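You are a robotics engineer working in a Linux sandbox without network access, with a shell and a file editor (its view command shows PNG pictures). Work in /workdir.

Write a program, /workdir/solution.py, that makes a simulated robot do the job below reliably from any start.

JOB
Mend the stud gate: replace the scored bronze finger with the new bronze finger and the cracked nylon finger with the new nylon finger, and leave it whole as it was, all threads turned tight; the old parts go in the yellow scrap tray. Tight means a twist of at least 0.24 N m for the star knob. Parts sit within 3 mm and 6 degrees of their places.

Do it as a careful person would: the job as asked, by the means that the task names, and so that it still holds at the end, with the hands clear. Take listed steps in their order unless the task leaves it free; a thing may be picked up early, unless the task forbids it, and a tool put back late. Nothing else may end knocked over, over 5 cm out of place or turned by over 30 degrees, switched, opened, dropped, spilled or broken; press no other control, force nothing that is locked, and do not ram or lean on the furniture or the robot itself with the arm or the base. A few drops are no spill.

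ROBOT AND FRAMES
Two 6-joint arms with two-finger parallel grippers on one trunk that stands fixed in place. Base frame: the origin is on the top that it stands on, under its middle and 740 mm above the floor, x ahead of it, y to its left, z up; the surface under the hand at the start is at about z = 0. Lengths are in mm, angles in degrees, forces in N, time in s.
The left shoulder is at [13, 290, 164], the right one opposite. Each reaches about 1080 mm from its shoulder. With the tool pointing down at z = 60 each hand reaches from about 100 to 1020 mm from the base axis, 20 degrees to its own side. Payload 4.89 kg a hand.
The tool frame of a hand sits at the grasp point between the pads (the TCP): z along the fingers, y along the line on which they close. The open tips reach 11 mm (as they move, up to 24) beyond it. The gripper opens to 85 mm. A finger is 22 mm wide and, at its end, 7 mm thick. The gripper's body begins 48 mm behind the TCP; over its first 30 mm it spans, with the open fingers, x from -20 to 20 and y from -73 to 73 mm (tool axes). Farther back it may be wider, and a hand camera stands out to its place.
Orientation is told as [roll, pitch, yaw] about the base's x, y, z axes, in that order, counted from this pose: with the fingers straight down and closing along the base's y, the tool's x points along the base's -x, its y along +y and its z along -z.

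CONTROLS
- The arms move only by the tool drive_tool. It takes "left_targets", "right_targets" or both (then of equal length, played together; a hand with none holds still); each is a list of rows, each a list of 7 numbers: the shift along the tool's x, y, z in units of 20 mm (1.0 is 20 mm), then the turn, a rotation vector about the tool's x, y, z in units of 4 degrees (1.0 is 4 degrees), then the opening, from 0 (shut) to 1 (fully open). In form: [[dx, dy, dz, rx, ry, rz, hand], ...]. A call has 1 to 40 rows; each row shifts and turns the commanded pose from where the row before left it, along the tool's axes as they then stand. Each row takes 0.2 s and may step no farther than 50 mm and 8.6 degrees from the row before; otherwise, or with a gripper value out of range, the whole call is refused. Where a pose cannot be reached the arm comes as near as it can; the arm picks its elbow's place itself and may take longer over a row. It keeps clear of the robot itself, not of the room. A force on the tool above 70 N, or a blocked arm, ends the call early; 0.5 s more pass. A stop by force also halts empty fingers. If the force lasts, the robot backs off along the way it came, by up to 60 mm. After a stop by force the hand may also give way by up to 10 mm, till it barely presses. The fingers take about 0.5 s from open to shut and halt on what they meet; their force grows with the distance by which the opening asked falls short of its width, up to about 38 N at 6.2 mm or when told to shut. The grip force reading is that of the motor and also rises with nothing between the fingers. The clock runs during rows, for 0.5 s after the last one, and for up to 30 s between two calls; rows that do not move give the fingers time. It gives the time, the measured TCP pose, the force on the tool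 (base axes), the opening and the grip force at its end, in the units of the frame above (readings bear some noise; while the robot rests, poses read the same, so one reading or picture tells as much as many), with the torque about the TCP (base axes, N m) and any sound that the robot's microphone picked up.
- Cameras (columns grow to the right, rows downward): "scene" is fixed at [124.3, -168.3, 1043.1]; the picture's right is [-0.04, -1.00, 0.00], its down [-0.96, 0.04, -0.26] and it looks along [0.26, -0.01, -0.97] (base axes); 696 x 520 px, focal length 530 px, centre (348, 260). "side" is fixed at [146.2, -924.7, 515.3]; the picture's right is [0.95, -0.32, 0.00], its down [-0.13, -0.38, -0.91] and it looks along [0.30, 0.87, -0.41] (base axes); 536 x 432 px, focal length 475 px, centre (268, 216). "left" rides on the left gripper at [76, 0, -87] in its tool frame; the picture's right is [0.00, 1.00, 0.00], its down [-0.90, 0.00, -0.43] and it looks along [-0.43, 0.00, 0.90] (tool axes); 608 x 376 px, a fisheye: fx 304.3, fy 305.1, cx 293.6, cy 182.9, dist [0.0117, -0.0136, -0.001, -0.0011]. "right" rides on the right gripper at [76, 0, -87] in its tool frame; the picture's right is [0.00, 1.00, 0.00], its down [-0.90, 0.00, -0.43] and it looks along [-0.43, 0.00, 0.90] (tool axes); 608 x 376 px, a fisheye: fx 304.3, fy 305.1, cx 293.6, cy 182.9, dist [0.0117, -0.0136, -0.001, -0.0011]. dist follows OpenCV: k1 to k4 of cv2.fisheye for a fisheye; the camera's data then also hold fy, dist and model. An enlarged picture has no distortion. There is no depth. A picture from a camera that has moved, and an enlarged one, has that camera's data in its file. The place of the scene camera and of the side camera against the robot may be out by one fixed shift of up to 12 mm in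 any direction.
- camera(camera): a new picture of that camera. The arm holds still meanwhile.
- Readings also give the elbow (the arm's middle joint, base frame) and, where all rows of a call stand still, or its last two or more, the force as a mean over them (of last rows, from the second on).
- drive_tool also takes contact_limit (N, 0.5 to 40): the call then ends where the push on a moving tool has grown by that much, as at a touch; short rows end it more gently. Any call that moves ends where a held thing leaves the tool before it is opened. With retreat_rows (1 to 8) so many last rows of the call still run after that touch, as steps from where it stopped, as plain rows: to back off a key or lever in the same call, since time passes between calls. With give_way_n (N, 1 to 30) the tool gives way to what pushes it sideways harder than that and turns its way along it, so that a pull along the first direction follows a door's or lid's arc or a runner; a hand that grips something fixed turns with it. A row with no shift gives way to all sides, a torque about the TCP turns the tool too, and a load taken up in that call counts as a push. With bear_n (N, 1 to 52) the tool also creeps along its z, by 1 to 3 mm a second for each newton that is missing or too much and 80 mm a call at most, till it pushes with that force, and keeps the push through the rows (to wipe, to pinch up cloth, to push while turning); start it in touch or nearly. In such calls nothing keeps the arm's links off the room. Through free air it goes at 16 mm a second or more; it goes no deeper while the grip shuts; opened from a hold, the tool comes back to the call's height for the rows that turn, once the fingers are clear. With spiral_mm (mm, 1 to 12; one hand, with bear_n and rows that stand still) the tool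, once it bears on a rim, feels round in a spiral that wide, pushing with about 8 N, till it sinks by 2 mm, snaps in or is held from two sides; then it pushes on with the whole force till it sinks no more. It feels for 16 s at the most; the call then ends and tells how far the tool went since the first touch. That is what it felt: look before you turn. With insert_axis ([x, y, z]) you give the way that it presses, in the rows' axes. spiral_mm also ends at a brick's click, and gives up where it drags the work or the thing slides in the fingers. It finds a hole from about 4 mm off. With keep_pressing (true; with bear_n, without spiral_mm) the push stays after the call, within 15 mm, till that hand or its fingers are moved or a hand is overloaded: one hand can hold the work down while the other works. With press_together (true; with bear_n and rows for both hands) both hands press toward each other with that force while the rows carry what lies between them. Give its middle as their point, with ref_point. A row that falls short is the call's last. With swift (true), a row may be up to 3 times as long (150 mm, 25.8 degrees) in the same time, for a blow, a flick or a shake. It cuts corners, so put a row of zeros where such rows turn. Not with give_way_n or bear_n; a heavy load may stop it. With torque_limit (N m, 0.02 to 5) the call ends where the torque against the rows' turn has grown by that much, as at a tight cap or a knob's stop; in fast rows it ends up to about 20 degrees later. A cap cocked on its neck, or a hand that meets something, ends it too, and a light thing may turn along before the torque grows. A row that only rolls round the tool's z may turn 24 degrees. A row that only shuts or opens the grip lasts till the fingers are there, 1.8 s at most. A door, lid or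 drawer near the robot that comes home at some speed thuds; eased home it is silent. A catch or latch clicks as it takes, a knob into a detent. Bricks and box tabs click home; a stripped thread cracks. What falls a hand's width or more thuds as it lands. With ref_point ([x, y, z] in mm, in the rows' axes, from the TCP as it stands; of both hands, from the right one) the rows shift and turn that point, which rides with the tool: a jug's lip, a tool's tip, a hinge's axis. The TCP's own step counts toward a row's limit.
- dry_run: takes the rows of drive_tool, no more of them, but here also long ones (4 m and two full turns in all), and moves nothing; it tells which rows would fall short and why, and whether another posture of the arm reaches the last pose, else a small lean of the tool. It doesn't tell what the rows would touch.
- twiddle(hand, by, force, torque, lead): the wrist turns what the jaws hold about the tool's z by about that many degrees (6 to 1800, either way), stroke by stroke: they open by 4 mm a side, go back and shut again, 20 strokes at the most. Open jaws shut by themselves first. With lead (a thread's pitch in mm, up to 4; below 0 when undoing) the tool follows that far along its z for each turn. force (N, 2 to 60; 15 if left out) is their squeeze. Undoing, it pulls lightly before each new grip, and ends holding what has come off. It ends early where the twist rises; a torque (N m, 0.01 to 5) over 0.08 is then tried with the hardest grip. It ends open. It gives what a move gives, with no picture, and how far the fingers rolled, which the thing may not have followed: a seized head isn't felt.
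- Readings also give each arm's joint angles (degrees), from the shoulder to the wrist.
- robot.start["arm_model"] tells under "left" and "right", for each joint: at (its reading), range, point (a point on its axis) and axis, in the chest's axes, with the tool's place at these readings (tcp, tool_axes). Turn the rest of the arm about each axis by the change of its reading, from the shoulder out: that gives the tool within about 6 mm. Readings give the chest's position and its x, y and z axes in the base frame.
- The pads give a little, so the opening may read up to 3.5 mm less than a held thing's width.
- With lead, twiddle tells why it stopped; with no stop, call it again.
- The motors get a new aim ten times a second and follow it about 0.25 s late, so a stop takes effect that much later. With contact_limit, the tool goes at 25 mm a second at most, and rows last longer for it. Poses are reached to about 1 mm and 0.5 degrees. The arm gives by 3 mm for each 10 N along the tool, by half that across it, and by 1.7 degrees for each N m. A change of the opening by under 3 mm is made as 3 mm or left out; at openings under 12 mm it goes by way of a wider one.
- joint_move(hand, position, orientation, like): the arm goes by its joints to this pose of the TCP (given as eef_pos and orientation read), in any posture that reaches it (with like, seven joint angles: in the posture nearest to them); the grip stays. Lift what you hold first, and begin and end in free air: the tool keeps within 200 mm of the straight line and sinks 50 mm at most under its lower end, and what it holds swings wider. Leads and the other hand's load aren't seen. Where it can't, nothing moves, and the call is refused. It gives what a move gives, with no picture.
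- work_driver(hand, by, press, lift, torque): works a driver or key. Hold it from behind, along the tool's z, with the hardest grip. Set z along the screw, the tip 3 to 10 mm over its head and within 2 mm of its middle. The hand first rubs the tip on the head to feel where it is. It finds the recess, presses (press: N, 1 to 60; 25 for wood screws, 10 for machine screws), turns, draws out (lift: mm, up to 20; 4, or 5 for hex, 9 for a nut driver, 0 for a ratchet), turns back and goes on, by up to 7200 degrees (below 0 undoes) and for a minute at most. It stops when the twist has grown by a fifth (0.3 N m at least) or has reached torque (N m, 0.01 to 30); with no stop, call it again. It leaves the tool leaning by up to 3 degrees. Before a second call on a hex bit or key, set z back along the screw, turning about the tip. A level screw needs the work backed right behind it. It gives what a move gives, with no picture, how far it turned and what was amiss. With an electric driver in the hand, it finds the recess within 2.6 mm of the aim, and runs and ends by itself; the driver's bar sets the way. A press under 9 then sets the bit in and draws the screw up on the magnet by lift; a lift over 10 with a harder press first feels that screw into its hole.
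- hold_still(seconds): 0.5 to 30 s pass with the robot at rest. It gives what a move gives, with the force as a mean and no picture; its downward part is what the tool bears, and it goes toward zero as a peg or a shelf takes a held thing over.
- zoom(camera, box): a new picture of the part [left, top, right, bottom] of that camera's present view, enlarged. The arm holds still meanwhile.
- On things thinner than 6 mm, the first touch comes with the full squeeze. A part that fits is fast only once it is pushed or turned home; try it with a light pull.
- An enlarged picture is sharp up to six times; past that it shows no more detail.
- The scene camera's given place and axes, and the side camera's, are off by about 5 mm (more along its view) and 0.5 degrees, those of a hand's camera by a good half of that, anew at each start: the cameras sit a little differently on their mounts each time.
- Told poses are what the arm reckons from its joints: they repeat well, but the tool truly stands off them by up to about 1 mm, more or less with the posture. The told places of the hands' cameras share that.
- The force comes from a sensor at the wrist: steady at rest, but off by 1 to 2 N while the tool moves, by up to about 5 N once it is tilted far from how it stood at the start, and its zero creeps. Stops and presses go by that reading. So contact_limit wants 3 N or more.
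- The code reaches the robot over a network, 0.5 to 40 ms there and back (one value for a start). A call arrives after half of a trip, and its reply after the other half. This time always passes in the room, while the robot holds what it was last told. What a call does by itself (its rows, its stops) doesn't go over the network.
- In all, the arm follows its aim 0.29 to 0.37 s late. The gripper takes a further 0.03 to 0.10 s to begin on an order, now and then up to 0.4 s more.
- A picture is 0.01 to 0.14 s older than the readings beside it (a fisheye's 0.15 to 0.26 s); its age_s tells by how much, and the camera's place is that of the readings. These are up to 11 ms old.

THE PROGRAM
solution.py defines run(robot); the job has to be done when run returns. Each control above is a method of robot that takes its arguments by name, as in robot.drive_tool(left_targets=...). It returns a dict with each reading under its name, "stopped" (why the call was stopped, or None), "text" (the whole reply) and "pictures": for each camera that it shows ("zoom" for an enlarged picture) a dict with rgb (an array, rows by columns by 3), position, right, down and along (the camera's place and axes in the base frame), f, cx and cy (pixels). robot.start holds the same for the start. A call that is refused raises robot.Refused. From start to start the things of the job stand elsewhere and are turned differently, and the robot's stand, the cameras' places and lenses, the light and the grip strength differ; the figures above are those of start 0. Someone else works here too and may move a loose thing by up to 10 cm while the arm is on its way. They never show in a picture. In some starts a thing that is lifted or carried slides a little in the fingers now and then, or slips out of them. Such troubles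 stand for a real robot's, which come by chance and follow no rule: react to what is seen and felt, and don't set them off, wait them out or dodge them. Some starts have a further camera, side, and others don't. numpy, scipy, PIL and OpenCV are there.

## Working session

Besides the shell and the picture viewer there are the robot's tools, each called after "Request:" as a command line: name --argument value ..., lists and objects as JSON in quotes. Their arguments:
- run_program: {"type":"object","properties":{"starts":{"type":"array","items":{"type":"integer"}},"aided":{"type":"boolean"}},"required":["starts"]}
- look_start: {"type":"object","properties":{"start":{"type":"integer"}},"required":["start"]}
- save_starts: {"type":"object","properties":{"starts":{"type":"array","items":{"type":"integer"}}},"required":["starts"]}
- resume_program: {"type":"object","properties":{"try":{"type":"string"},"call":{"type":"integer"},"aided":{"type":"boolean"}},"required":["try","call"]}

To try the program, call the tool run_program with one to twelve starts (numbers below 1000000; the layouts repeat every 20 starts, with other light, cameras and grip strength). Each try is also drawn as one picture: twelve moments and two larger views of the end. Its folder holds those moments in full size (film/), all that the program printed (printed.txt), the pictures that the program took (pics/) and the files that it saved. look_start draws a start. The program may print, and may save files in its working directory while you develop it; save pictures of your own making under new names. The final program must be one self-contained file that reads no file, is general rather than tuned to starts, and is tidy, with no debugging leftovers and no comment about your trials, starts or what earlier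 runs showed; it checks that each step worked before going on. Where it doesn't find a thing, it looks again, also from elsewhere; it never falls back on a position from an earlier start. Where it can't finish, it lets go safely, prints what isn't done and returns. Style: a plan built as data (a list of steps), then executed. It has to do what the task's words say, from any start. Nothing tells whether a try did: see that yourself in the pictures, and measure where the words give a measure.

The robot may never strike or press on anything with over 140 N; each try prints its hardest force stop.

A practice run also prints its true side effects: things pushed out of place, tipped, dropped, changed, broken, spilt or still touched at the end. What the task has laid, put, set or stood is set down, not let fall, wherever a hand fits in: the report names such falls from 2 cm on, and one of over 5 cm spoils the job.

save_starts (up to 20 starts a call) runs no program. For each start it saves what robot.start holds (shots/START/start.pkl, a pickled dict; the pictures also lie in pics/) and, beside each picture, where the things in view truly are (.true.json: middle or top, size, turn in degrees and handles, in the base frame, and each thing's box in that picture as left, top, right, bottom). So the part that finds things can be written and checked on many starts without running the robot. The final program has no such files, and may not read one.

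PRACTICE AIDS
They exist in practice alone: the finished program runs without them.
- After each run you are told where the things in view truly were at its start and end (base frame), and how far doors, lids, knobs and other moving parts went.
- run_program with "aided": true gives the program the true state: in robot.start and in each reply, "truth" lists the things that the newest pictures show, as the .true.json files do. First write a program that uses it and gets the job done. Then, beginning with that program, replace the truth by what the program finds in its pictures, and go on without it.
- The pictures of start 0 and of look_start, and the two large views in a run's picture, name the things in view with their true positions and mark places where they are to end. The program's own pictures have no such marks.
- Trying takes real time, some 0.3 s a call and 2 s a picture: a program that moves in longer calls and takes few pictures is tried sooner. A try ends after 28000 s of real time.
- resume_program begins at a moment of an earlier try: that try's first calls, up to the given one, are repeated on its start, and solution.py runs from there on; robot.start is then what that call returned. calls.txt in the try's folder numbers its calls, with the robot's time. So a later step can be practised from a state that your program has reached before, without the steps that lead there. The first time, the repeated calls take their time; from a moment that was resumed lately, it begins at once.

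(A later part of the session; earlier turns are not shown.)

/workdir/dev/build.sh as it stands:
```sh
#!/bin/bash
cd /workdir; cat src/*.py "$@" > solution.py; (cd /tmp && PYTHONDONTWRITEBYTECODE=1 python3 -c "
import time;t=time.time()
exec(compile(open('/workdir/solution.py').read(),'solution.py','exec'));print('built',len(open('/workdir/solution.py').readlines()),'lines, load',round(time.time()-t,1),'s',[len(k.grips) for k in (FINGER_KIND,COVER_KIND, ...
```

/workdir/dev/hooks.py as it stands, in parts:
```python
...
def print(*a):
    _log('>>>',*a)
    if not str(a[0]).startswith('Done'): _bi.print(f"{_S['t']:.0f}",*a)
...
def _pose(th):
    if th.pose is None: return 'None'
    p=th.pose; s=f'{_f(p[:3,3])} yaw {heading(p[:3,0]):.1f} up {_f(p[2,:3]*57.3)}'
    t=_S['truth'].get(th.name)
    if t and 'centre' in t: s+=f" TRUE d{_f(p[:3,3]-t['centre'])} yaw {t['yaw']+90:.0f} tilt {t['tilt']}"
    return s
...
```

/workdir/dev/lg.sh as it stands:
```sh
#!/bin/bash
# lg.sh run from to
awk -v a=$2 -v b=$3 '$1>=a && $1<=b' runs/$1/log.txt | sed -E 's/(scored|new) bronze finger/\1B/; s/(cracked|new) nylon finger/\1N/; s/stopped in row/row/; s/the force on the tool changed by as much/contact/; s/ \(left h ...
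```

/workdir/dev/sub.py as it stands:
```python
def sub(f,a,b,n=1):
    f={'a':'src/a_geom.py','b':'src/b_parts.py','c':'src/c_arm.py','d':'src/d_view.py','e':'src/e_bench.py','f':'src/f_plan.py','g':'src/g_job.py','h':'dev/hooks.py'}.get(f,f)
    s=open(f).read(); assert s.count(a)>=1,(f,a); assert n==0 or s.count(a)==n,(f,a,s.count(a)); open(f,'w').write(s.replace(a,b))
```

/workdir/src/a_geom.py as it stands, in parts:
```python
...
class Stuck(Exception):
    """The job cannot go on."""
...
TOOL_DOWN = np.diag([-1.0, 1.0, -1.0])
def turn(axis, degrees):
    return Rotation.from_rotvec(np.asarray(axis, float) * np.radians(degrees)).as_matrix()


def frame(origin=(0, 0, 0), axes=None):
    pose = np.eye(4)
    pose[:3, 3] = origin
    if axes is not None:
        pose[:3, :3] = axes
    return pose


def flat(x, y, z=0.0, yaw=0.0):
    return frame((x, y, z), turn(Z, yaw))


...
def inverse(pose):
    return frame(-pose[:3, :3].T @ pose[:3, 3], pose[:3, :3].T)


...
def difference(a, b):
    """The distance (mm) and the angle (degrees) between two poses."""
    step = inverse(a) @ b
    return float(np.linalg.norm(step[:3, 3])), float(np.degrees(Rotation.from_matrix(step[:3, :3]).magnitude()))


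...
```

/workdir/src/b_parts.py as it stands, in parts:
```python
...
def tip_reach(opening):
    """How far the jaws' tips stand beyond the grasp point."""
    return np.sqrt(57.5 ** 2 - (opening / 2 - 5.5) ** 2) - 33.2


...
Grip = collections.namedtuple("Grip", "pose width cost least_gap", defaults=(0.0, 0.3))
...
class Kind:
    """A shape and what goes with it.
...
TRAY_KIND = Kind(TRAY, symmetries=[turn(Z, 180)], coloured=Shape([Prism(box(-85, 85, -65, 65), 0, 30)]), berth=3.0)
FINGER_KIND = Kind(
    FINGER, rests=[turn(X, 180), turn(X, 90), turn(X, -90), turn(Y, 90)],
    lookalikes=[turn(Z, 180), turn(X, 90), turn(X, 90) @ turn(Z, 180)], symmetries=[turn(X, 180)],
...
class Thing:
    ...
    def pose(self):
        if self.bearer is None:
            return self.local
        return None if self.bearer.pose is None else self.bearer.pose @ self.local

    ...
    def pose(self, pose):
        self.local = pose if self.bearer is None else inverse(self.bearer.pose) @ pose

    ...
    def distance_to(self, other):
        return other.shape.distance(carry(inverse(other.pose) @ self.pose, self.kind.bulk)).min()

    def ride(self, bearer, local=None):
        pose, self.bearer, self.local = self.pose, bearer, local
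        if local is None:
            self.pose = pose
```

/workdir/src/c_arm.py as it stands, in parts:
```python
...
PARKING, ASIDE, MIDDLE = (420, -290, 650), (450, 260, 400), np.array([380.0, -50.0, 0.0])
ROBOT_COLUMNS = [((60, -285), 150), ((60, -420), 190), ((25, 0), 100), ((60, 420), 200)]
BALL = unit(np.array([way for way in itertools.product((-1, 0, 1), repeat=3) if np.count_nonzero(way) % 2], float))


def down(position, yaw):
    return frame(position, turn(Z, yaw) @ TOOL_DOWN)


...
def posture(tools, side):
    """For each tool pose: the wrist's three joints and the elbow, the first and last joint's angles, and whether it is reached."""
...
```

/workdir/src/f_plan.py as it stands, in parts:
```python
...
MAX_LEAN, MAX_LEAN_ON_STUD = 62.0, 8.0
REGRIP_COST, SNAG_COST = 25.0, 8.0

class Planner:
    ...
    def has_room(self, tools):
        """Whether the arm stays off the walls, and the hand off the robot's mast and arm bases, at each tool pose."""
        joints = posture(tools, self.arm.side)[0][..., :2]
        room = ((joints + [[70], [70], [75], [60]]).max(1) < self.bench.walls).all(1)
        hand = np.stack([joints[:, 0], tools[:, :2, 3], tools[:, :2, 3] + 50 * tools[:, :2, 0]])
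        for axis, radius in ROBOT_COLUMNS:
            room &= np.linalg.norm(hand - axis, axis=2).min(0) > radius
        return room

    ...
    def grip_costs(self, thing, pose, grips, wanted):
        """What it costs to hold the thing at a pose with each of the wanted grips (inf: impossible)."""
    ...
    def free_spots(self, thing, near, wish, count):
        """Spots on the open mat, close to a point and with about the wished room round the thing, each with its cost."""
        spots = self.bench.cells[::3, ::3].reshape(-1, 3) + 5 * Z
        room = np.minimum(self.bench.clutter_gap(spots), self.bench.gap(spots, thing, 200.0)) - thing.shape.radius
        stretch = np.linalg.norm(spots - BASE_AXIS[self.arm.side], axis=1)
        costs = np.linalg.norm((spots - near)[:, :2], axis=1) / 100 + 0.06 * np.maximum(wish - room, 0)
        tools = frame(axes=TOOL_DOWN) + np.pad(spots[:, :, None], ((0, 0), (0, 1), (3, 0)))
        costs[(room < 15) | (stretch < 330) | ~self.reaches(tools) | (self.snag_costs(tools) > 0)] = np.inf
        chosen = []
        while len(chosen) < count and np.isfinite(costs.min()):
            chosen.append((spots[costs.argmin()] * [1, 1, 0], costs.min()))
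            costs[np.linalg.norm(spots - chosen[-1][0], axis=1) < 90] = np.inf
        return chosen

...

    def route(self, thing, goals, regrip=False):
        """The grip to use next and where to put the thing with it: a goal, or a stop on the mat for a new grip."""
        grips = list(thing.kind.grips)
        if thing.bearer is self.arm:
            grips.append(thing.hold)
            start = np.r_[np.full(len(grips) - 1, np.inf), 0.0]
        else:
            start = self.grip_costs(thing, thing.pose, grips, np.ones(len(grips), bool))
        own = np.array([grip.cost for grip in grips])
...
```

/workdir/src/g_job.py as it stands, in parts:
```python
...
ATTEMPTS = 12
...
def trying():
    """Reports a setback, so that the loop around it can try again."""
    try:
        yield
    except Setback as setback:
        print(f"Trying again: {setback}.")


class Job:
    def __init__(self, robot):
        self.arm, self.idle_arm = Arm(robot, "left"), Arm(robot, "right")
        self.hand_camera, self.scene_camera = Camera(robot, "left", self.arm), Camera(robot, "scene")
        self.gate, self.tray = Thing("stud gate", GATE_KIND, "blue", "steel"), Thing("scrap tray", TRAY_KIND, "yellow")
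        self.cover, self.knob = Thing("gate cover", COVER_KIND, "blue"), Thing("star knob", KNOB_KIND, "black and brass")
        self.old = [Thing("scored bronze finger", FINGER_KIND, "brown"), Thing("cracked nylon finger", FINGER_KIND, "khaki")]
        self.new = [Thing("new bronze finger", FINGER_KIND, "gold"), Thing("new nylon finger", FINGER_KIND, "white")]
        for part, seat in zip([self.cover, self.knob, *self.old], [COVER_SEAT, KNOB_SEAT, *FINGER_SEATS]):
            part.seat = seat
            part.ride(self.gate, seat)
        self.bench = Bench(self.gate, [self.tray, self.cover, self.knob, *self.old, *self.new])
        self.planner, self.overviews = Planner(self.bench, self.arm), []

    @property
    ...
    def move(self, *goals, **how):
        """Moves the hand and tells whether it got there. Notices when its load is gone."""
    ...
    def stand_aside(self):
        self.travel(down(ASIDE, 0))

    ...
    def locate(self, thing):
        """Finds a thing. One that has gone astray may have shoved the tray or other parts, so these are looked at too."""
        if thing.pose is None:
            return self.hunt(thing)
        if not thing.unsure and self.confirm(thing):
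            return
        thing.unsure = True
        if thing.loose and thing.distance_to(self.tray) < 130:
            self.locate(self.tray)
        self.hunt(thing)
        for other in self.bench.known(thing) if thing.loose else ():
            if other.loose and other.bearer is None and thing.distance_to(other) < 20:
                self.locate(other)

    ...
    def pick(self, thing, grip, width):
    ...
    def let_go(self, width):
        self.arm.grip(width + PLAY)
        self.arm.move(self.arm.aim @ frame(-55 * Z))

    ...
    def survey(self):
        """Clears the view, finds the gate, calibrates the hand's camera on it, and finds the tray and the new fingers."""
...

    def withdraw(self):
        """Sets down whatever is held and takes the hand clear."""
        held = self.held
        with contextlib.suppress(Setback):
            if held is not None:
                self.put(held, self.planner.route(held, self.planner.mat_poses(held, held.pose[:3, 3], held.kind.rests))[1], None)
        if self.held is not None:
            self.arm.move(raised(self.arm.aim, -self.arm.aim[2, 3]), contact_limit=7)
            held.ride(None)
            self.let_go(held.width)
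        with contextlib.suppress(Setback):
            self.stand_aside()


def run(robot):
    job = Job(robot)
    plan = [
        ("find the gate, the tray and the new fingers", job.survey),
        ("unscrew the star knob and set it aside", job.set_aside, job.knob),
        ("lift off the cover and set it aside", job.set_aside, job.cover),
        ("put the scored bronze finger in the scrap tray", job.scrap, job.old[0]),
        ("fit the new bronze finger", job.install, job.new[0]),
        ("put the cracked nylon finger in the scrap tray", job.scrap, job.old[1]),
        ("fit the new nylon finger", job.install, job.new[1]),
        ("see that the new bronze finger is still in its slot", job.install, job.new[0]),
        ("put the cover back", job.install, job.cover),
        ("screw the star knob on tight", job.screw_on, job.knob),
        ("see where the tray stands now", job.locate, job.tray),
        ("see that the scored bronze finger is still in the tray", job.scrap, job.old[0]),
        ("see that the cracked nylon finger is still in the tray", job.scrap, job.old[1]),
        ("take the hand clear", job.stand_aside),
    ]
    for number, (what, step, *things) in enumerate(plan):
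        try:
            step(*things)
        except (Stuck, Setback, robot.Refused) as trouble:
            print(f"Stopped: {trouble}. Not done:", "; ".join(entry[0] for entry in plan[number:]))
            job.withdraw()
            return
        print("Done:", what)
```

```bash
cd /workdir && dev/lg.sh 026_start5 650 930
```

```text
 654.5 #250 refine gate cover x1 q=0.90 col=0.95 [139.8 -109.7 10.2] yaw 0.2 up [0 0 57.3] TRUE d[0.8 -1.7 0.2] yaw 0 tilt 0
 656 #251 route grip [0 0.1 14.3] way [0 0 -1] w52 lean 0/0 -> [330.3 -81.2 48.3] yaw 0 up [0 0 1]
 656 #251 put gate cover stud gate
 661.7 #255 STRESS drop gate cover at [201.4 -104.6 72] up [0.3 -0.2 0.9]
 670.9 #261 >>> the gate cover slipped out of the hand.
 674.2 #263 refine scrap tray x1 q=0.97 col=0.83 [345.3 -286.5 0] yaw 0.1 up [0 0 57.3]
 684.4 #269 search gate cover at [216.2 -98.3 0] q=0.78 [199.3 -103.7 10.2] yaw -38.2 up [0 0 57.3] TRUE d[0.3 -1.7 0.2] yaw -38 tilt 0
 696.3 #273 refine gate cover x2 q=0.86 col=0.97 [199.5 -103.6 10.2] yaw -38.1 up [0 0 57.3] TRUE d[0.5 -1.6 0.2] yaw -38 tilt 0
 696.3 #273 route grip [0 0 14.5] way [0 0 -1] w52 lean 0/0 -> [330.3 -81.2 48.3] yaw 0 up [0 0 1]
 701.3 #276 refine gate cover x1 q=0.95 col=0.95 [199.5 -103.9 10.2] yaw -38.2 up [0 0 57.3] TRUE d[0.5 -1.9 0.2] yaw -38 tilt 0
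 702.8 #277 route grip [0 0.6 15] way [0 0 -1] w52 lean 0/0 -> [330.3 -81.2 48.3] yaw 0 up [0 0 1]
 702.8 #277 put gate cover stud gate
 706.8 #279 STRESS drop gate cover at [232.6 -98.4 78.9] up [0 0 1]
 715.6 #285 >>> the gate cover slipped out of the hand.
 718.7 #287 refine scrap tray x1 q=0.97 col=0.83 [345.3 -286.2 0] yaw 0.1 up [0 0 57.3]
 728.6 #293 search gate cover at [248.7 -95.7 0] q=0.85 [232.2 -113.5 21.7] yaw -179.9 up [-30.7 0.1 -48.4] TRUE d[0.2 -1.5 -1.3] yaw 0 tilt 147
 740.7 #297 refine gate cover x2 q=0.82 col=0.92 [232.1 -113.2 23.1] yaw -179.8 up [-31.4 0.2 -47.9] TRUE d[0.1 -1.2 0.1] yaw 0 tilt 147
 740.7 #297 route grip [0 -37.9 -20.9] way [0 -0.3 1] w52 lean 36/15 -> [140 -110 10.3] yaw 150 up [0 0 -1]
 751.4 #300 refine gate cover x1 q=0.97 col=0.88 [232.4 -113.8 23.1] yaw -179.9 up [-31.4 0.2 -47.9] TRUE d[0.4 -1.8 0.1] yaw 0 tilt 147
 753 #301 route grip [0 -37.7 -20.7] way [0 -0.3 1] w52 lean 36/15 -> [140 -110 10.3] yaw -150 up [0 0 -1]
 753 #301 put gate cover
 760.9 #303 STRESS drop gate cover at [151.5 -109.9 56.7] up [-0.1 0 -1]
 769.6 #309 >>> the gate cover slipped out of the hand.
 772.8 #311 refine scrap tray x1 q=0.99 col=0.84 [345.1 -286.4 0] yaw 0.2 up [0 0 57.3]
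 783 #317 search gate cover at [140.2 -109.5 0] q=0.85 [148.6 -119.6 10.2] yaw -169 up [0 0 -57.3] TRUE d[-1.4 -11.6 -46.8] yaw 27 tilt 175
 792.8 #321 refine gate cover x2 q=0.82 col=0.93 [148.7 -119.3 10.2] yaw -168.9 up [0 0 -57.3] TRUE d[-1.3 -11.3 -46.8] yaw 27 tilt 175
 792.8 #321 route grip [0 50.3 -14.6] way [0 -0.5 0.9] w52 lean 30/60 -> [125 -125 50] yaw -90 up [0 1 0]
 806.1 #324 refine gate cover x1 q=0.94 col=0.92 [148.9 -119.6 10.2] yaw -169 up [0 0 -57.3] TRUE d[-1.1 -11.6 -46.8] yaw 27 tilt 175
 807.6 #325 route grip [0 50.6 -14.4] way [0 -0.5 0.9] w52 lean 30/60 -> [125 -125 50] yaw -90 up [0 1 0]
 807.6 #325 put gate cover
 817.1 #329 STRESS drop gate cover at [143.9 -120.5 60.6] up [0.3 0 -0.9]
 826.4 #335 >>> the gate cover slipped out of the hand.
 830.2 #337 refine scrap tray x1 q=0.99 col=0.84 [345 -286.2 0] yaw 0.2 up [0 0 57.3]
 840.7 #343 search gate cover at [144.3 -121.1 0] q=0.86 [137.3 -120.3 10.2] yaw -177.1 up [0 0 -57.3] TRUE d[-6.7 -1.3 -50.8] yaw 11 tilt 160
 849.7 #347 refine gate cover x2 q=0.83 col=0.92 [137.2 -120.4 10.2] yaw -177.1 up [0 0 -57.3] TRUE d[-6.8 -1.4 -50.8] yaw 11 tilt 160
 849.7 #347 route grip [0 50.3 -14.6] way [0 -0.5 0.9] w52 lean 30/60 -> [125 -125 50] yaw -90 up [0 1 0]
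 866.6 #351 refine gate cover x1 q=0.95 col=0.92 [137.6 -120.2 10.2] yaw -177.1 up [0 0 -57.3] TRUE d[-6.4 -1.2 -50.8] yaw 11 tilt 160
 868.1 #352 route grip [0 50.7 -14.5] way [0 -0.5 0.9] w52 lean 30/60 -> [125 -125 50] yaw -90 up [0 1 0]
 868.1 #352 put gate cover
 884.8 #356 hold [125.1 -125.3 85.6] yaw -89.4 up [0.1 57.3 -0.2] TRUE d[-0.9 -1.3 0.6] yaw 151 tilt 90
 888.4 #358 {'contact_limit': 7} -> row 2: contact [140, -124, 99.8] op 52.1 F [-0.3, -0.2, -1.9] T [0.04, 0.3, -0.11]
 888.4 #358 let go at [140 -124 99.8] F [-0.3 -0.2 -1.9] op 52.1
 893.9 #362 refine gate cover x1 q=0.95 col=0.95 [125.9 -124.8 50] yaw -90.2 up [0 57.3 0] TRUE d[-0.1 -1.8 0] yaw 186 tilt 90
 893.9 #362 route grip [0 7.4 10.3] way [0 -0.9 -0.5] w52 lean 30/60 -> [330.3 -81.2 48.3] yaw 0 up [0 0 1]
 895.7 #363 REACH ["left hand out of reach, approached as far as the arm can: row 5 (row 5: the arm would meet the robot's body; short by 8 mm and 6 degrees)"] [101.6, -1
 895.7 #363 ASTRAY [13.4 -0.5 13.5] [19 12.4] F [-0.1 -0.7 0.5]
 895.7 #363 >>> the hand did not get to its place.
 897.5 #365 refine gate cover x1 q=0.96 col=0.94 [126 -125 50] yaw -90.2 up [0 57.3 0] TRUE d[0 -2 0] yaw 186 tilt 90
 897.5 #365 route grip [0 52.8 14.9] way [0 -0.5 -0.9] w52 lean 60/30 -> [330.3 -81.2 48.3] yaw 0 up [0 0 1]
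 899.2 #366 REACH ["left hand out of reach, approached as far as the arm can: row 4 (row 4: the arm would meet the robot's body; short by 3 mm and 3 degrees)"] [104.4, -1
 899.2 #366 ASTRAY [40.9 -0.1 6.6] [41.4 40.4] F [-0.6 -0.6 0.6]
 899.2 #366 >>> the hand did not get to its place.
 901.1 #368 refine gate cover x1 q=0.96 col=0.95 [126 -124.7 50] yaw -90.2 up [0 57.3 0] TRUE d[0 -1.7 0] yaw 186 tilt 90
 901.1 #368 route grip [0 7.4 10.3] way [0 -0.9 -0.5] w52 lean 30/60 -> [330.3 -81.2 48.3] yaw 0 up [0 0 1]
 903 #369 REACH ["left hand out of reach, approached as far as the arm can: row 5 (row 5: the arm would meet the robot's body; short by 9 mm and 6 degrees)"] [101.9, -124
 903 #369 ASTRAY [13.7 -0.1 12.7] [18.7 12.2] F [-0.7 -0.8 0.6]
 903 #369 >>> the hand did not get to its place.
 904.8 #371 refine gate cover x1 q=0.96 col=0.95 [126.1 -124.9 50] yaw -90.2 up [0 57.3 0] TRUE d[0.1 -1.9 0] yaw 186 tilt 90
 904.8 #371 route grip [0 52.8 14.9] way [0 -0.5 -0.9] w52 lean 60/30 -> [330.3 -81.2 48.3] yaw 0 up [0 0 1]
 906.5 #372 REACH ["left hand out of reach, approached as far as the arm can: row 4 (row 4: the arm would meet the robot's body; short by 4 mm and 3 degrees)"] [104.4, -1
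 906.5 #372 ASTRAY [40.9 -0.2 6.6] [41.4 40.4] F [-0.8 -1.1 0.6]
 906.5 #372 >>> the hand did not get to its place.
 908.4 #374 refine gate cover x1 q=0.96 col=0.95 [126 -124.8 50] yaw -90.1 up [0 57.3 0] TRUE d[0 -1.8 0] yaw 186 tilt 90
 908.4 #374 route grip [0 7.4 10.3] way [0 -0.9 -0.5] w52 lean 30/60 -> [330.3 -81.2 48.3] yaw 0 up [0 0 1]
 910.3 #375 REACH ["left hand out of reach, approached as far as the arm can: row 5 (row 5: the arm would meet the robot's body; short by 9 mm and 6 degrees)"] [102.4, -1
 910.3 #375 ASTRAY [14.1 0 12.3] [18.7 12.2] F [-0.6 -0.9 0.7]
 910.3 #375 >>> the hand did not get to its place.
 912.1 #377 refine gate cover x1 q=0.95 col=0.94 [126 -124.8 50] yaw -90.2 up [0 57.3 0] TRUE d[0 -1.8 0] yaw 186 tilt 90
 912.1 #377 route grip [0 52.8 14.9] way [0 -0.5 -0.9] w52 lean 60/30 -> [330.3 -81.2 48.3] yaw 0 up [0 0 1]
 913.8 #378 REACH ["left hand out of reach, approached as far as the arm can: row 4 (row 4: the arm would meet the robot's body; short by 4 mm and 3 degrees)"] [104.2, -1
 913.8 #378 ASTRAY [40.7 0.2 6.8] [41.3 40.3] F [-0.7 -0.8 0.4]
 913.8 #378 >>> the hand did not get to its place.
 915.7 #380 refine gate cover x1 q=0.96 col=0.95 [125.8 -124.8 50] yaw -90.2 up [0 57.3 0] TRUE d[-0.2 -1.8 0] yaw 186 tilt 90
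 915.7 #380 route grip [0 7.4 10.3] way [0 -0.9 -0.5] w52 lean 30/60 -> [330.3 -81.2 48.3] yaw 0 up [0 0 1]
 917.6 #381 REACH ["left hand out of reach, approached as far as the arm can: row 5 (row 5: the arm would meet the robot's body; short by 9 mm and 6 degrees)"] [101.5, -1
 917.6 #381 ASTRAY [13.4 -0.2 12.5] [18.3 12.1] F [-0.8 -0.8 0.1]
 917.6 #381 >>> the hand did not get to its place.
 917.6 #381 >>> Stopped: the gate cover could not be brought to its place. Not done: put the cover back; screw the star knob on tight; see where the tray stands now; see 
 924.2 #382 cpu 126.311195943
```

```bash
cd /workdir && grep -h "REACH" runs/*/log.txt | grep -a "body" | sed -E 's/.*\)"\] //' | sort | uniq > /tmp/body.txt; cat > /tmp/t.py <<'E'
exec(open('/workdir/dev/base.py').read())
import re
for l in open('/tmp/body.txt'):
    v=[float(x) for x in re.findall(r'-?\d+\.?\d*',l)]
    if len(v)!=6: continue
    T=frame(v[:3],Rotation.from_euler('xyz',v[3:],degrees=True).as_matrix()@TOOL_DOWN)
    J=posture(T[None],'left')[0][0]
    fore=J[2]+np.linspace(0,1,11)[:,None]*(J[3]-J[2])
    print(v,'joints',np.round(J).tolist(),'mast d',np.round(np.linalg.norm(J[:,:2]-[25,0],axis=1)),'fore',np.linalg.norm(fore[:,:2]-[25,0],axis=1).min().round())
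for xy in ((140,-110),(130,-50),(150,0),(130,100),(176,14),(200,-150)):
  out=[]
  for yaw in (0,90,180,-90):
    J=posture(down((*xy,30),yaw)[None],'left')[0][0]; fore=J[2]+np.linspace(0,1,11)[:,None]*(J[3]-J[2])
  print(xy,np.round(np.linalg.norm(J[:,:2]-[25,0],axis=1)),np.linalg.norm(fore[:,:2]-[25,0],axis=1).min().round())
E
python3 /tmp/t.py
```

```text
[101.5, -124.8, 117.5, -2.0, 19.1, 173.9] joints [[22.0, -125.0, 346.0], [4.0, -27.0, 340.0], [136.0, -3.0, 340.0], [80.0, 307.0, 573.0]] mast d [125.  34. 111. 312.] fore 109.0
[101.6, -125.1, 118.5, -1.8, 18.8, 174.1] joints [[23.0, -125.0, 347.0], [5.0, -26.0, 341.0], [137.0, -2.0, 341.0], [80.0, 308.0, 574.0]] mast d [125.  33. 112. 313.] fore 110.0
[101.9, -124.7, 117.7, -1.9, 18.9, 174.3] joints [[23.0, -125.0, 347.0], [5.0, -27.0, 340.0], [137.0, -3.0, 340.0], [81.0, 308.0, 573.0]] mast d [125.  33. 112. 313.] fore 110.0
[102.4, -124.7, 117.3, -1.7, 18.9, 174.3] joints [[24.0, -124.0, 346.0], [6.0, -26.0, 340.0], [137.0, -2.0, 340.0], [81.0, 308.0, 573.0]] mast d [124.  32. 112. 313.] fore 111.0
[104.2, -124.4, 137.1, -3.5, 20.5, 169.4] joints [[18.0, -123.0, 363.0], [1.0, -25.0, 356.0], [133.0, -2.0, 356.0], [78.0, 318.0, 576.0]] mast d [124.  35. 108. 322.] fore 107.0
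[104.4, -124.9, 136.9, -3.6, 20.4, 169.4] joints [[19.0, -124.0, 363.0], [2.0, -26.0, 357.0], [134.0, -3.0, 357.0], [78.0, 317.0, 576.0]] mast d [125.  35. 109. 321.] fore 107.0
[104.4, -124.9, 136.9, -3.6, 20.5, 169.3] joints [[18.0, -124.0, 363.0], [1.0, -26.0, 356.0], [133.0, -3.0, 356.0], [78.0, 317.0, 576.0]] mast d [124.  35. 108. 321.] fore 107.0
(140, -110) [159.  78. 202. 295.] 197.0
(130, -50) [116.  75. 209. 332.] 209.0
(150, 0) [125. 114. 245. 367.] 245.0
(130, 100) [145. 186. 302. 447.] 302.0
(176, 14) [152. 135. 268. 374.] 268.0
(200, -150) [230. 143. 249. 279.] 222.0
```

View /workdir/start0/pics/000_side.png

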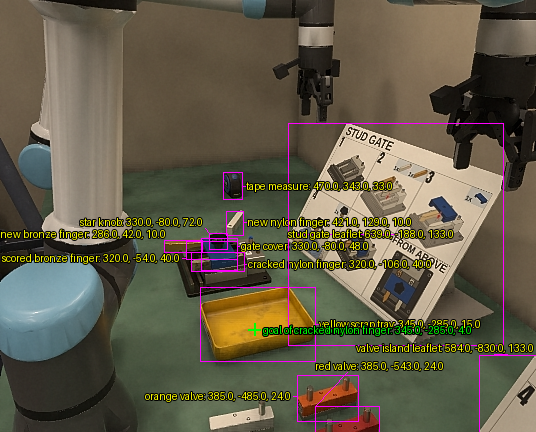

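```bash
cd /workdir && cat > /tmp/e.py <<'E'
exec(open('dev/sub.py').read())
sub('c','''ROBOT_COLUMNS = [((60, -285), 150), ((60, -420), 190), ((25, 0), 100), ((60, 420), 200)]
''','''ROBOT_COLUMNS = [((60, -285), 150), ((60, -420), 190), ((25, 0), 100), ((60, 420), 200)]
MAST_AT_WRIST_HEIGHT = (-70, 0)
''')
sub('f','''        hand = np.stack([joints[:, 0], tools''','''        room &= np.linalg.norm(joints - MAST_AT_WRIST_HEIGHT, axis=2).min(1) > 115
        hand = np.stack([joints[:, 0], tools''')
sub('f','REGRIP_COST, SNAG_COST = 25.0, 8.0','REGRIP_COST, SNAG_COST = 25.0, 30.0')
sub('f','''        tools = frame(axes=TOOL_DOWN) + np.pad''','''        costs += 0.03 * np.maximum(210 - spots[:, 0], 0)
        tools = frame(axes=TOOL_DOWN) + np.pad''')
sub('f','''    def route(self, thing, goals, regrip=False):''','''    def wall_grip(self, tray, goal):
        """The grip on a wall by which the tray can be slid to a goal."""
        costs = sum(self.grip_costs(tray, pose, WALL_GRIPS, np.ones(len(WALL_GRIPS), bool)) for pose in (tray.pose, goal))
        if np.isinf(costs.min()):
            raise Stuck(f"there is no way to take the {tray.name}")
        return WALL_GRIPS[(costs + [grip.cost for grip in WALL_GRIPS]).argmin()]

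    def route(self, thing, goals, regrip=False):''')
sub('b','''FINGER_KIND = Kind(
''','''WALL_GRIPS = [Grip(flat(0, 0, 0, yaw) @ frame((along, wall, 17 + tip_reach(3)), turn(Z, spin) @ TOOL_DOWN), 3.0, abs(along) / 50)
              for yaw, wall in ((0, 63.5), (90, 83.5), (180, 63.5), (-90, 83.5)) for along in (0, -35, 35) for spin in (0, 180)]
FINGER_KIND = Kind(
''')
sub('g','''        self.planner, self.overviews = Planner(self.bench, self.arm), []
''','''        self.planner, self.overviews, self.shove = Planner(self.bench, self.arm), [], frame()
''')
sub('g','''        if thing.loose and thing.distance_to(self.tray) < 130:
            self.locate(self.tray)
''','''        if thing.loose and thing.distance_to(self.tray) < 200:
            before = self.tray.pose
            self.locate(self.tray)
            self.shove = self.tray.pose @ inverse(before) @ self.shove
''')
sub('g','''    def withdraw(self):
''','''    def put_back(self, tray):
        """Slides the tray back by its wall, if a fallen part has shoved it."""
        self.locate(tray)
        place = inverse(self.shove) @ tray.pose
        for _ in range(ATTEMPTS):
            with trying():
                shift, angle = difference(tray.pose, place)
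                if shift < 25 and angle < 15:
                    return
                grip = self.planner.wall_grip(tray, place)
                self.pick(tray, grip.pose, grip.width)
                self.move(place @ grip.pose, contact_limit=15, rest=1)
                tray.ride(None)
                self.let_go(grip.width)
            self.locate(tray)
        raise Stuck(f"the {tray.name} could not be put back")

    def withdraw(self):
''')
sub('g','("see where the tray stands now", job.locate, job.tray),','("see that the tray is in its place", job.put_back, job.tray),')
E
python3 /tmp/e.py; cat > dev/t_tray.py <<'E'


def _t(robot):
    job=Job(robot); job.survey()
    for sh in (flat(0,0,0,0),):
        c=job.tray.pose
        job.shove=inverse(frame((10,-45,0))@c@flat(0,0,0,14)@inverse(c))
        job.put_back(job.tray); print('tray',_pose(job.tray))
        job.shove=job.tray.pose@inverse(c)
        job.put_back(job.tray); print('tray',_pose(job.tray))
    job.stand_aside()
_run=_t
E
dev/build.sh dev/hooks.py dev/t_tray.py
```

```text
0 built 1491 lines, load 1.9 s [2336, 884, 2056] 173
```

Request:
run_program --starts '[13,17]' --aided true

```text
start 13: the program ran to its end; ended at 166 s after 80 calls; force stops 0; side effects: none; picture: runs/027_start13/film.png
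truly, at the start (base frame, mm): new bronze finger middle [367.0, 255.0, 10.0], turned -140.0 degrees; new nylon finger middle [176.0, 14.0, 10.0], turned -113.0 degrees; gate cover middle [330.0, -80.0, 48.0], turned -90.0 degrees; star knob middle [330.0, -80.0, 72.0], turned -90.0 degrees; scored bronze finger middle [320.0, -54.0, 40.0], turned -90.0 degrees; cracked nylon finger middle [320.0, -106.0, 40.0], turned -90.0 degrees; gate scrap top [345.0, -285.0, 4.0], turned -90.0 degrees; stud gate leaflet middle [612.0, 57.0, 133.0], turned -109.0 degrees; orange valve middle [385.0, -485.0, 24.0], turned -89.0 degrees; red valve middle [385.0, -543.0, 24.0], turned -87.0 degrees; yellow valve middle [385.0, -601.0, 24.0], turned -85.0 degrees; tape measure middle [470.0, 343.0, 33.0], turned -85.0 degrees; valve island leaflet middle [584.0, -830.0, 133.0], turned -90.0 degrees; yellow scrap tray middle [345.0, -285.0, 15.0], turned -90.0 degrees
truly, at the end (base frame, mm): new bronze finger middle [367.0, 255.0, 10.0], turned -140.0 degrees; new nylon finger middle [176.0, 14.0, 10.0], turned -113.0 degrees; gate cover middle [330.0, -80.0, 48.0], turned -90.0 degrees; star knob middle [330.0, -80.0, 72.0], turned -90.0 degrees; scored bronze finger middle [320.0, -54.0, 40.0], turned -90.0 degrees; cracked nylon finger middle [320.0, -106.0, 40.0], turned -90.0 degrees; gate scrap top [345.0, -284.0, 4.0], turned -90.0 degrees; tape measure middle [470.0, 343.0, 33.0], turned -85.0 degrees; stud gate leaflet middle [612.0, 57.0, 133.0], turned -109.0 degrees
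140 tray [354.9 -328.4 -0.1] yaw 13.9 up [0.2 0.2 57.3]
160 tray [345.2 -283.2 0.4] yaw -0.2 up [-0.0 0.3 57.3]

start 17: the program ran to its end; ended at 168 s after 81 calls; force stops 0; side effects: none; picture: runs/027_start17/film.png
truly, at the start (base frame, mm): new bronze finger middle [392.0, -86.0, 10.0], turned 88.0 degrees; new nylon finger middle [279.0, -47.0, 10.0], turned -85.0 degrees; gate cover middle [330.0, -180.0, 48.0], turned -90.0 degrees; star knob middle [330.0, -180.0, 72.0], turned -90.0 degrees; scored bronze finger middle [321.0, -154.0, 40.0], turned -90.0 degrees; cracked nylon finger middle [321.0, -206.0, 40.0], turned -90.0 degrees; gate scrap top [345.0, -385.0, 4.0], turned -90.0 degrees; orange valve middle [385.0, -585.0, 24.0], turned -89.0 degrees; red valve middle [385.0, -643.0, 24.0], turned -87.0 degrees; white valve middle [263.0, -585.0, 24.0], turned -95.0 degrees; green valve middle [263.0, -643.0, 24.0], turned -93.0 degrees; yellow valve middle [385.0, -701.0, 24.0], turned -85.0 degrees; yellow scrap tray middle [345.0, -385.0, 15.0], turned -90.0 degrees; blue valve middle [263.0, -701.0, 24.0], turned -91.0 degrees; stud gate leaflet middle [614.0, -72.0, 133.0], turned -106.0 degrees; tape measure middle [470.0, 243.0, 33.0], turned -85.0 degrees
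truly, at the end (base frame, mm): new bronze finger middle [392.0, -86.0, 10.0], turned 88.0 degrees; new nylon finger middle [279.0, -47.0, 10.0], turned -85.0 degrees; gate cover middle [330.0, -180.0, 48.0], turned -90.0 degrees; star knob middle [330.0, -180.0, 72.0], turned -90.0 degrees; scored bronze finger middle [321.0, -154.0, 40.0], turned -90.0 degrees; cracked nylon finger middle [321.0, -206.0, 40.0], turned -90.0 degrees; gate scrap top [345.0, -383.0, 4.0], turned -90.0 degrees; tape measure middle [470.0, 243.0, 33.0], turned -85.0 degrees
142 tray [353.7 -428.7 -0.1] yaw 14.0 up [0.0 0.2 57.3]
161 tray [344.5 -382.3 -0.1] yaw 0.2 up [0.1 0.2 57.3]
```

```bash
cd /workdir && cat > /tmp/e.py <<'E'
exec(open('dev/sub.py').read())
sub('g','''        self.locate(tray)
        place = inverse(self.shove) @ tray.pose
        for _ in range(ATTEMPTS):
            with trying():
                shift, angle''','''        place = None
        for _ in range(ATTEMPTS):
            with trying():
                self.locate(tray)
                place = inverse(self.shove) @ tray.pose if place is None else place
                shift, angle''')
sub('g','''                tray.ride(None)
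                self.let_go(grip.width)
            self.locate(tray)
''','''                tray.ride(None, place)
                self.let_go(grip.width)
''')
E
python3 /tmp/e.py; dev/build.sh dev/hooks.py
```

```text
0 built 1479 lines, load 1.9 s [2336, 884, 2056] 173
```

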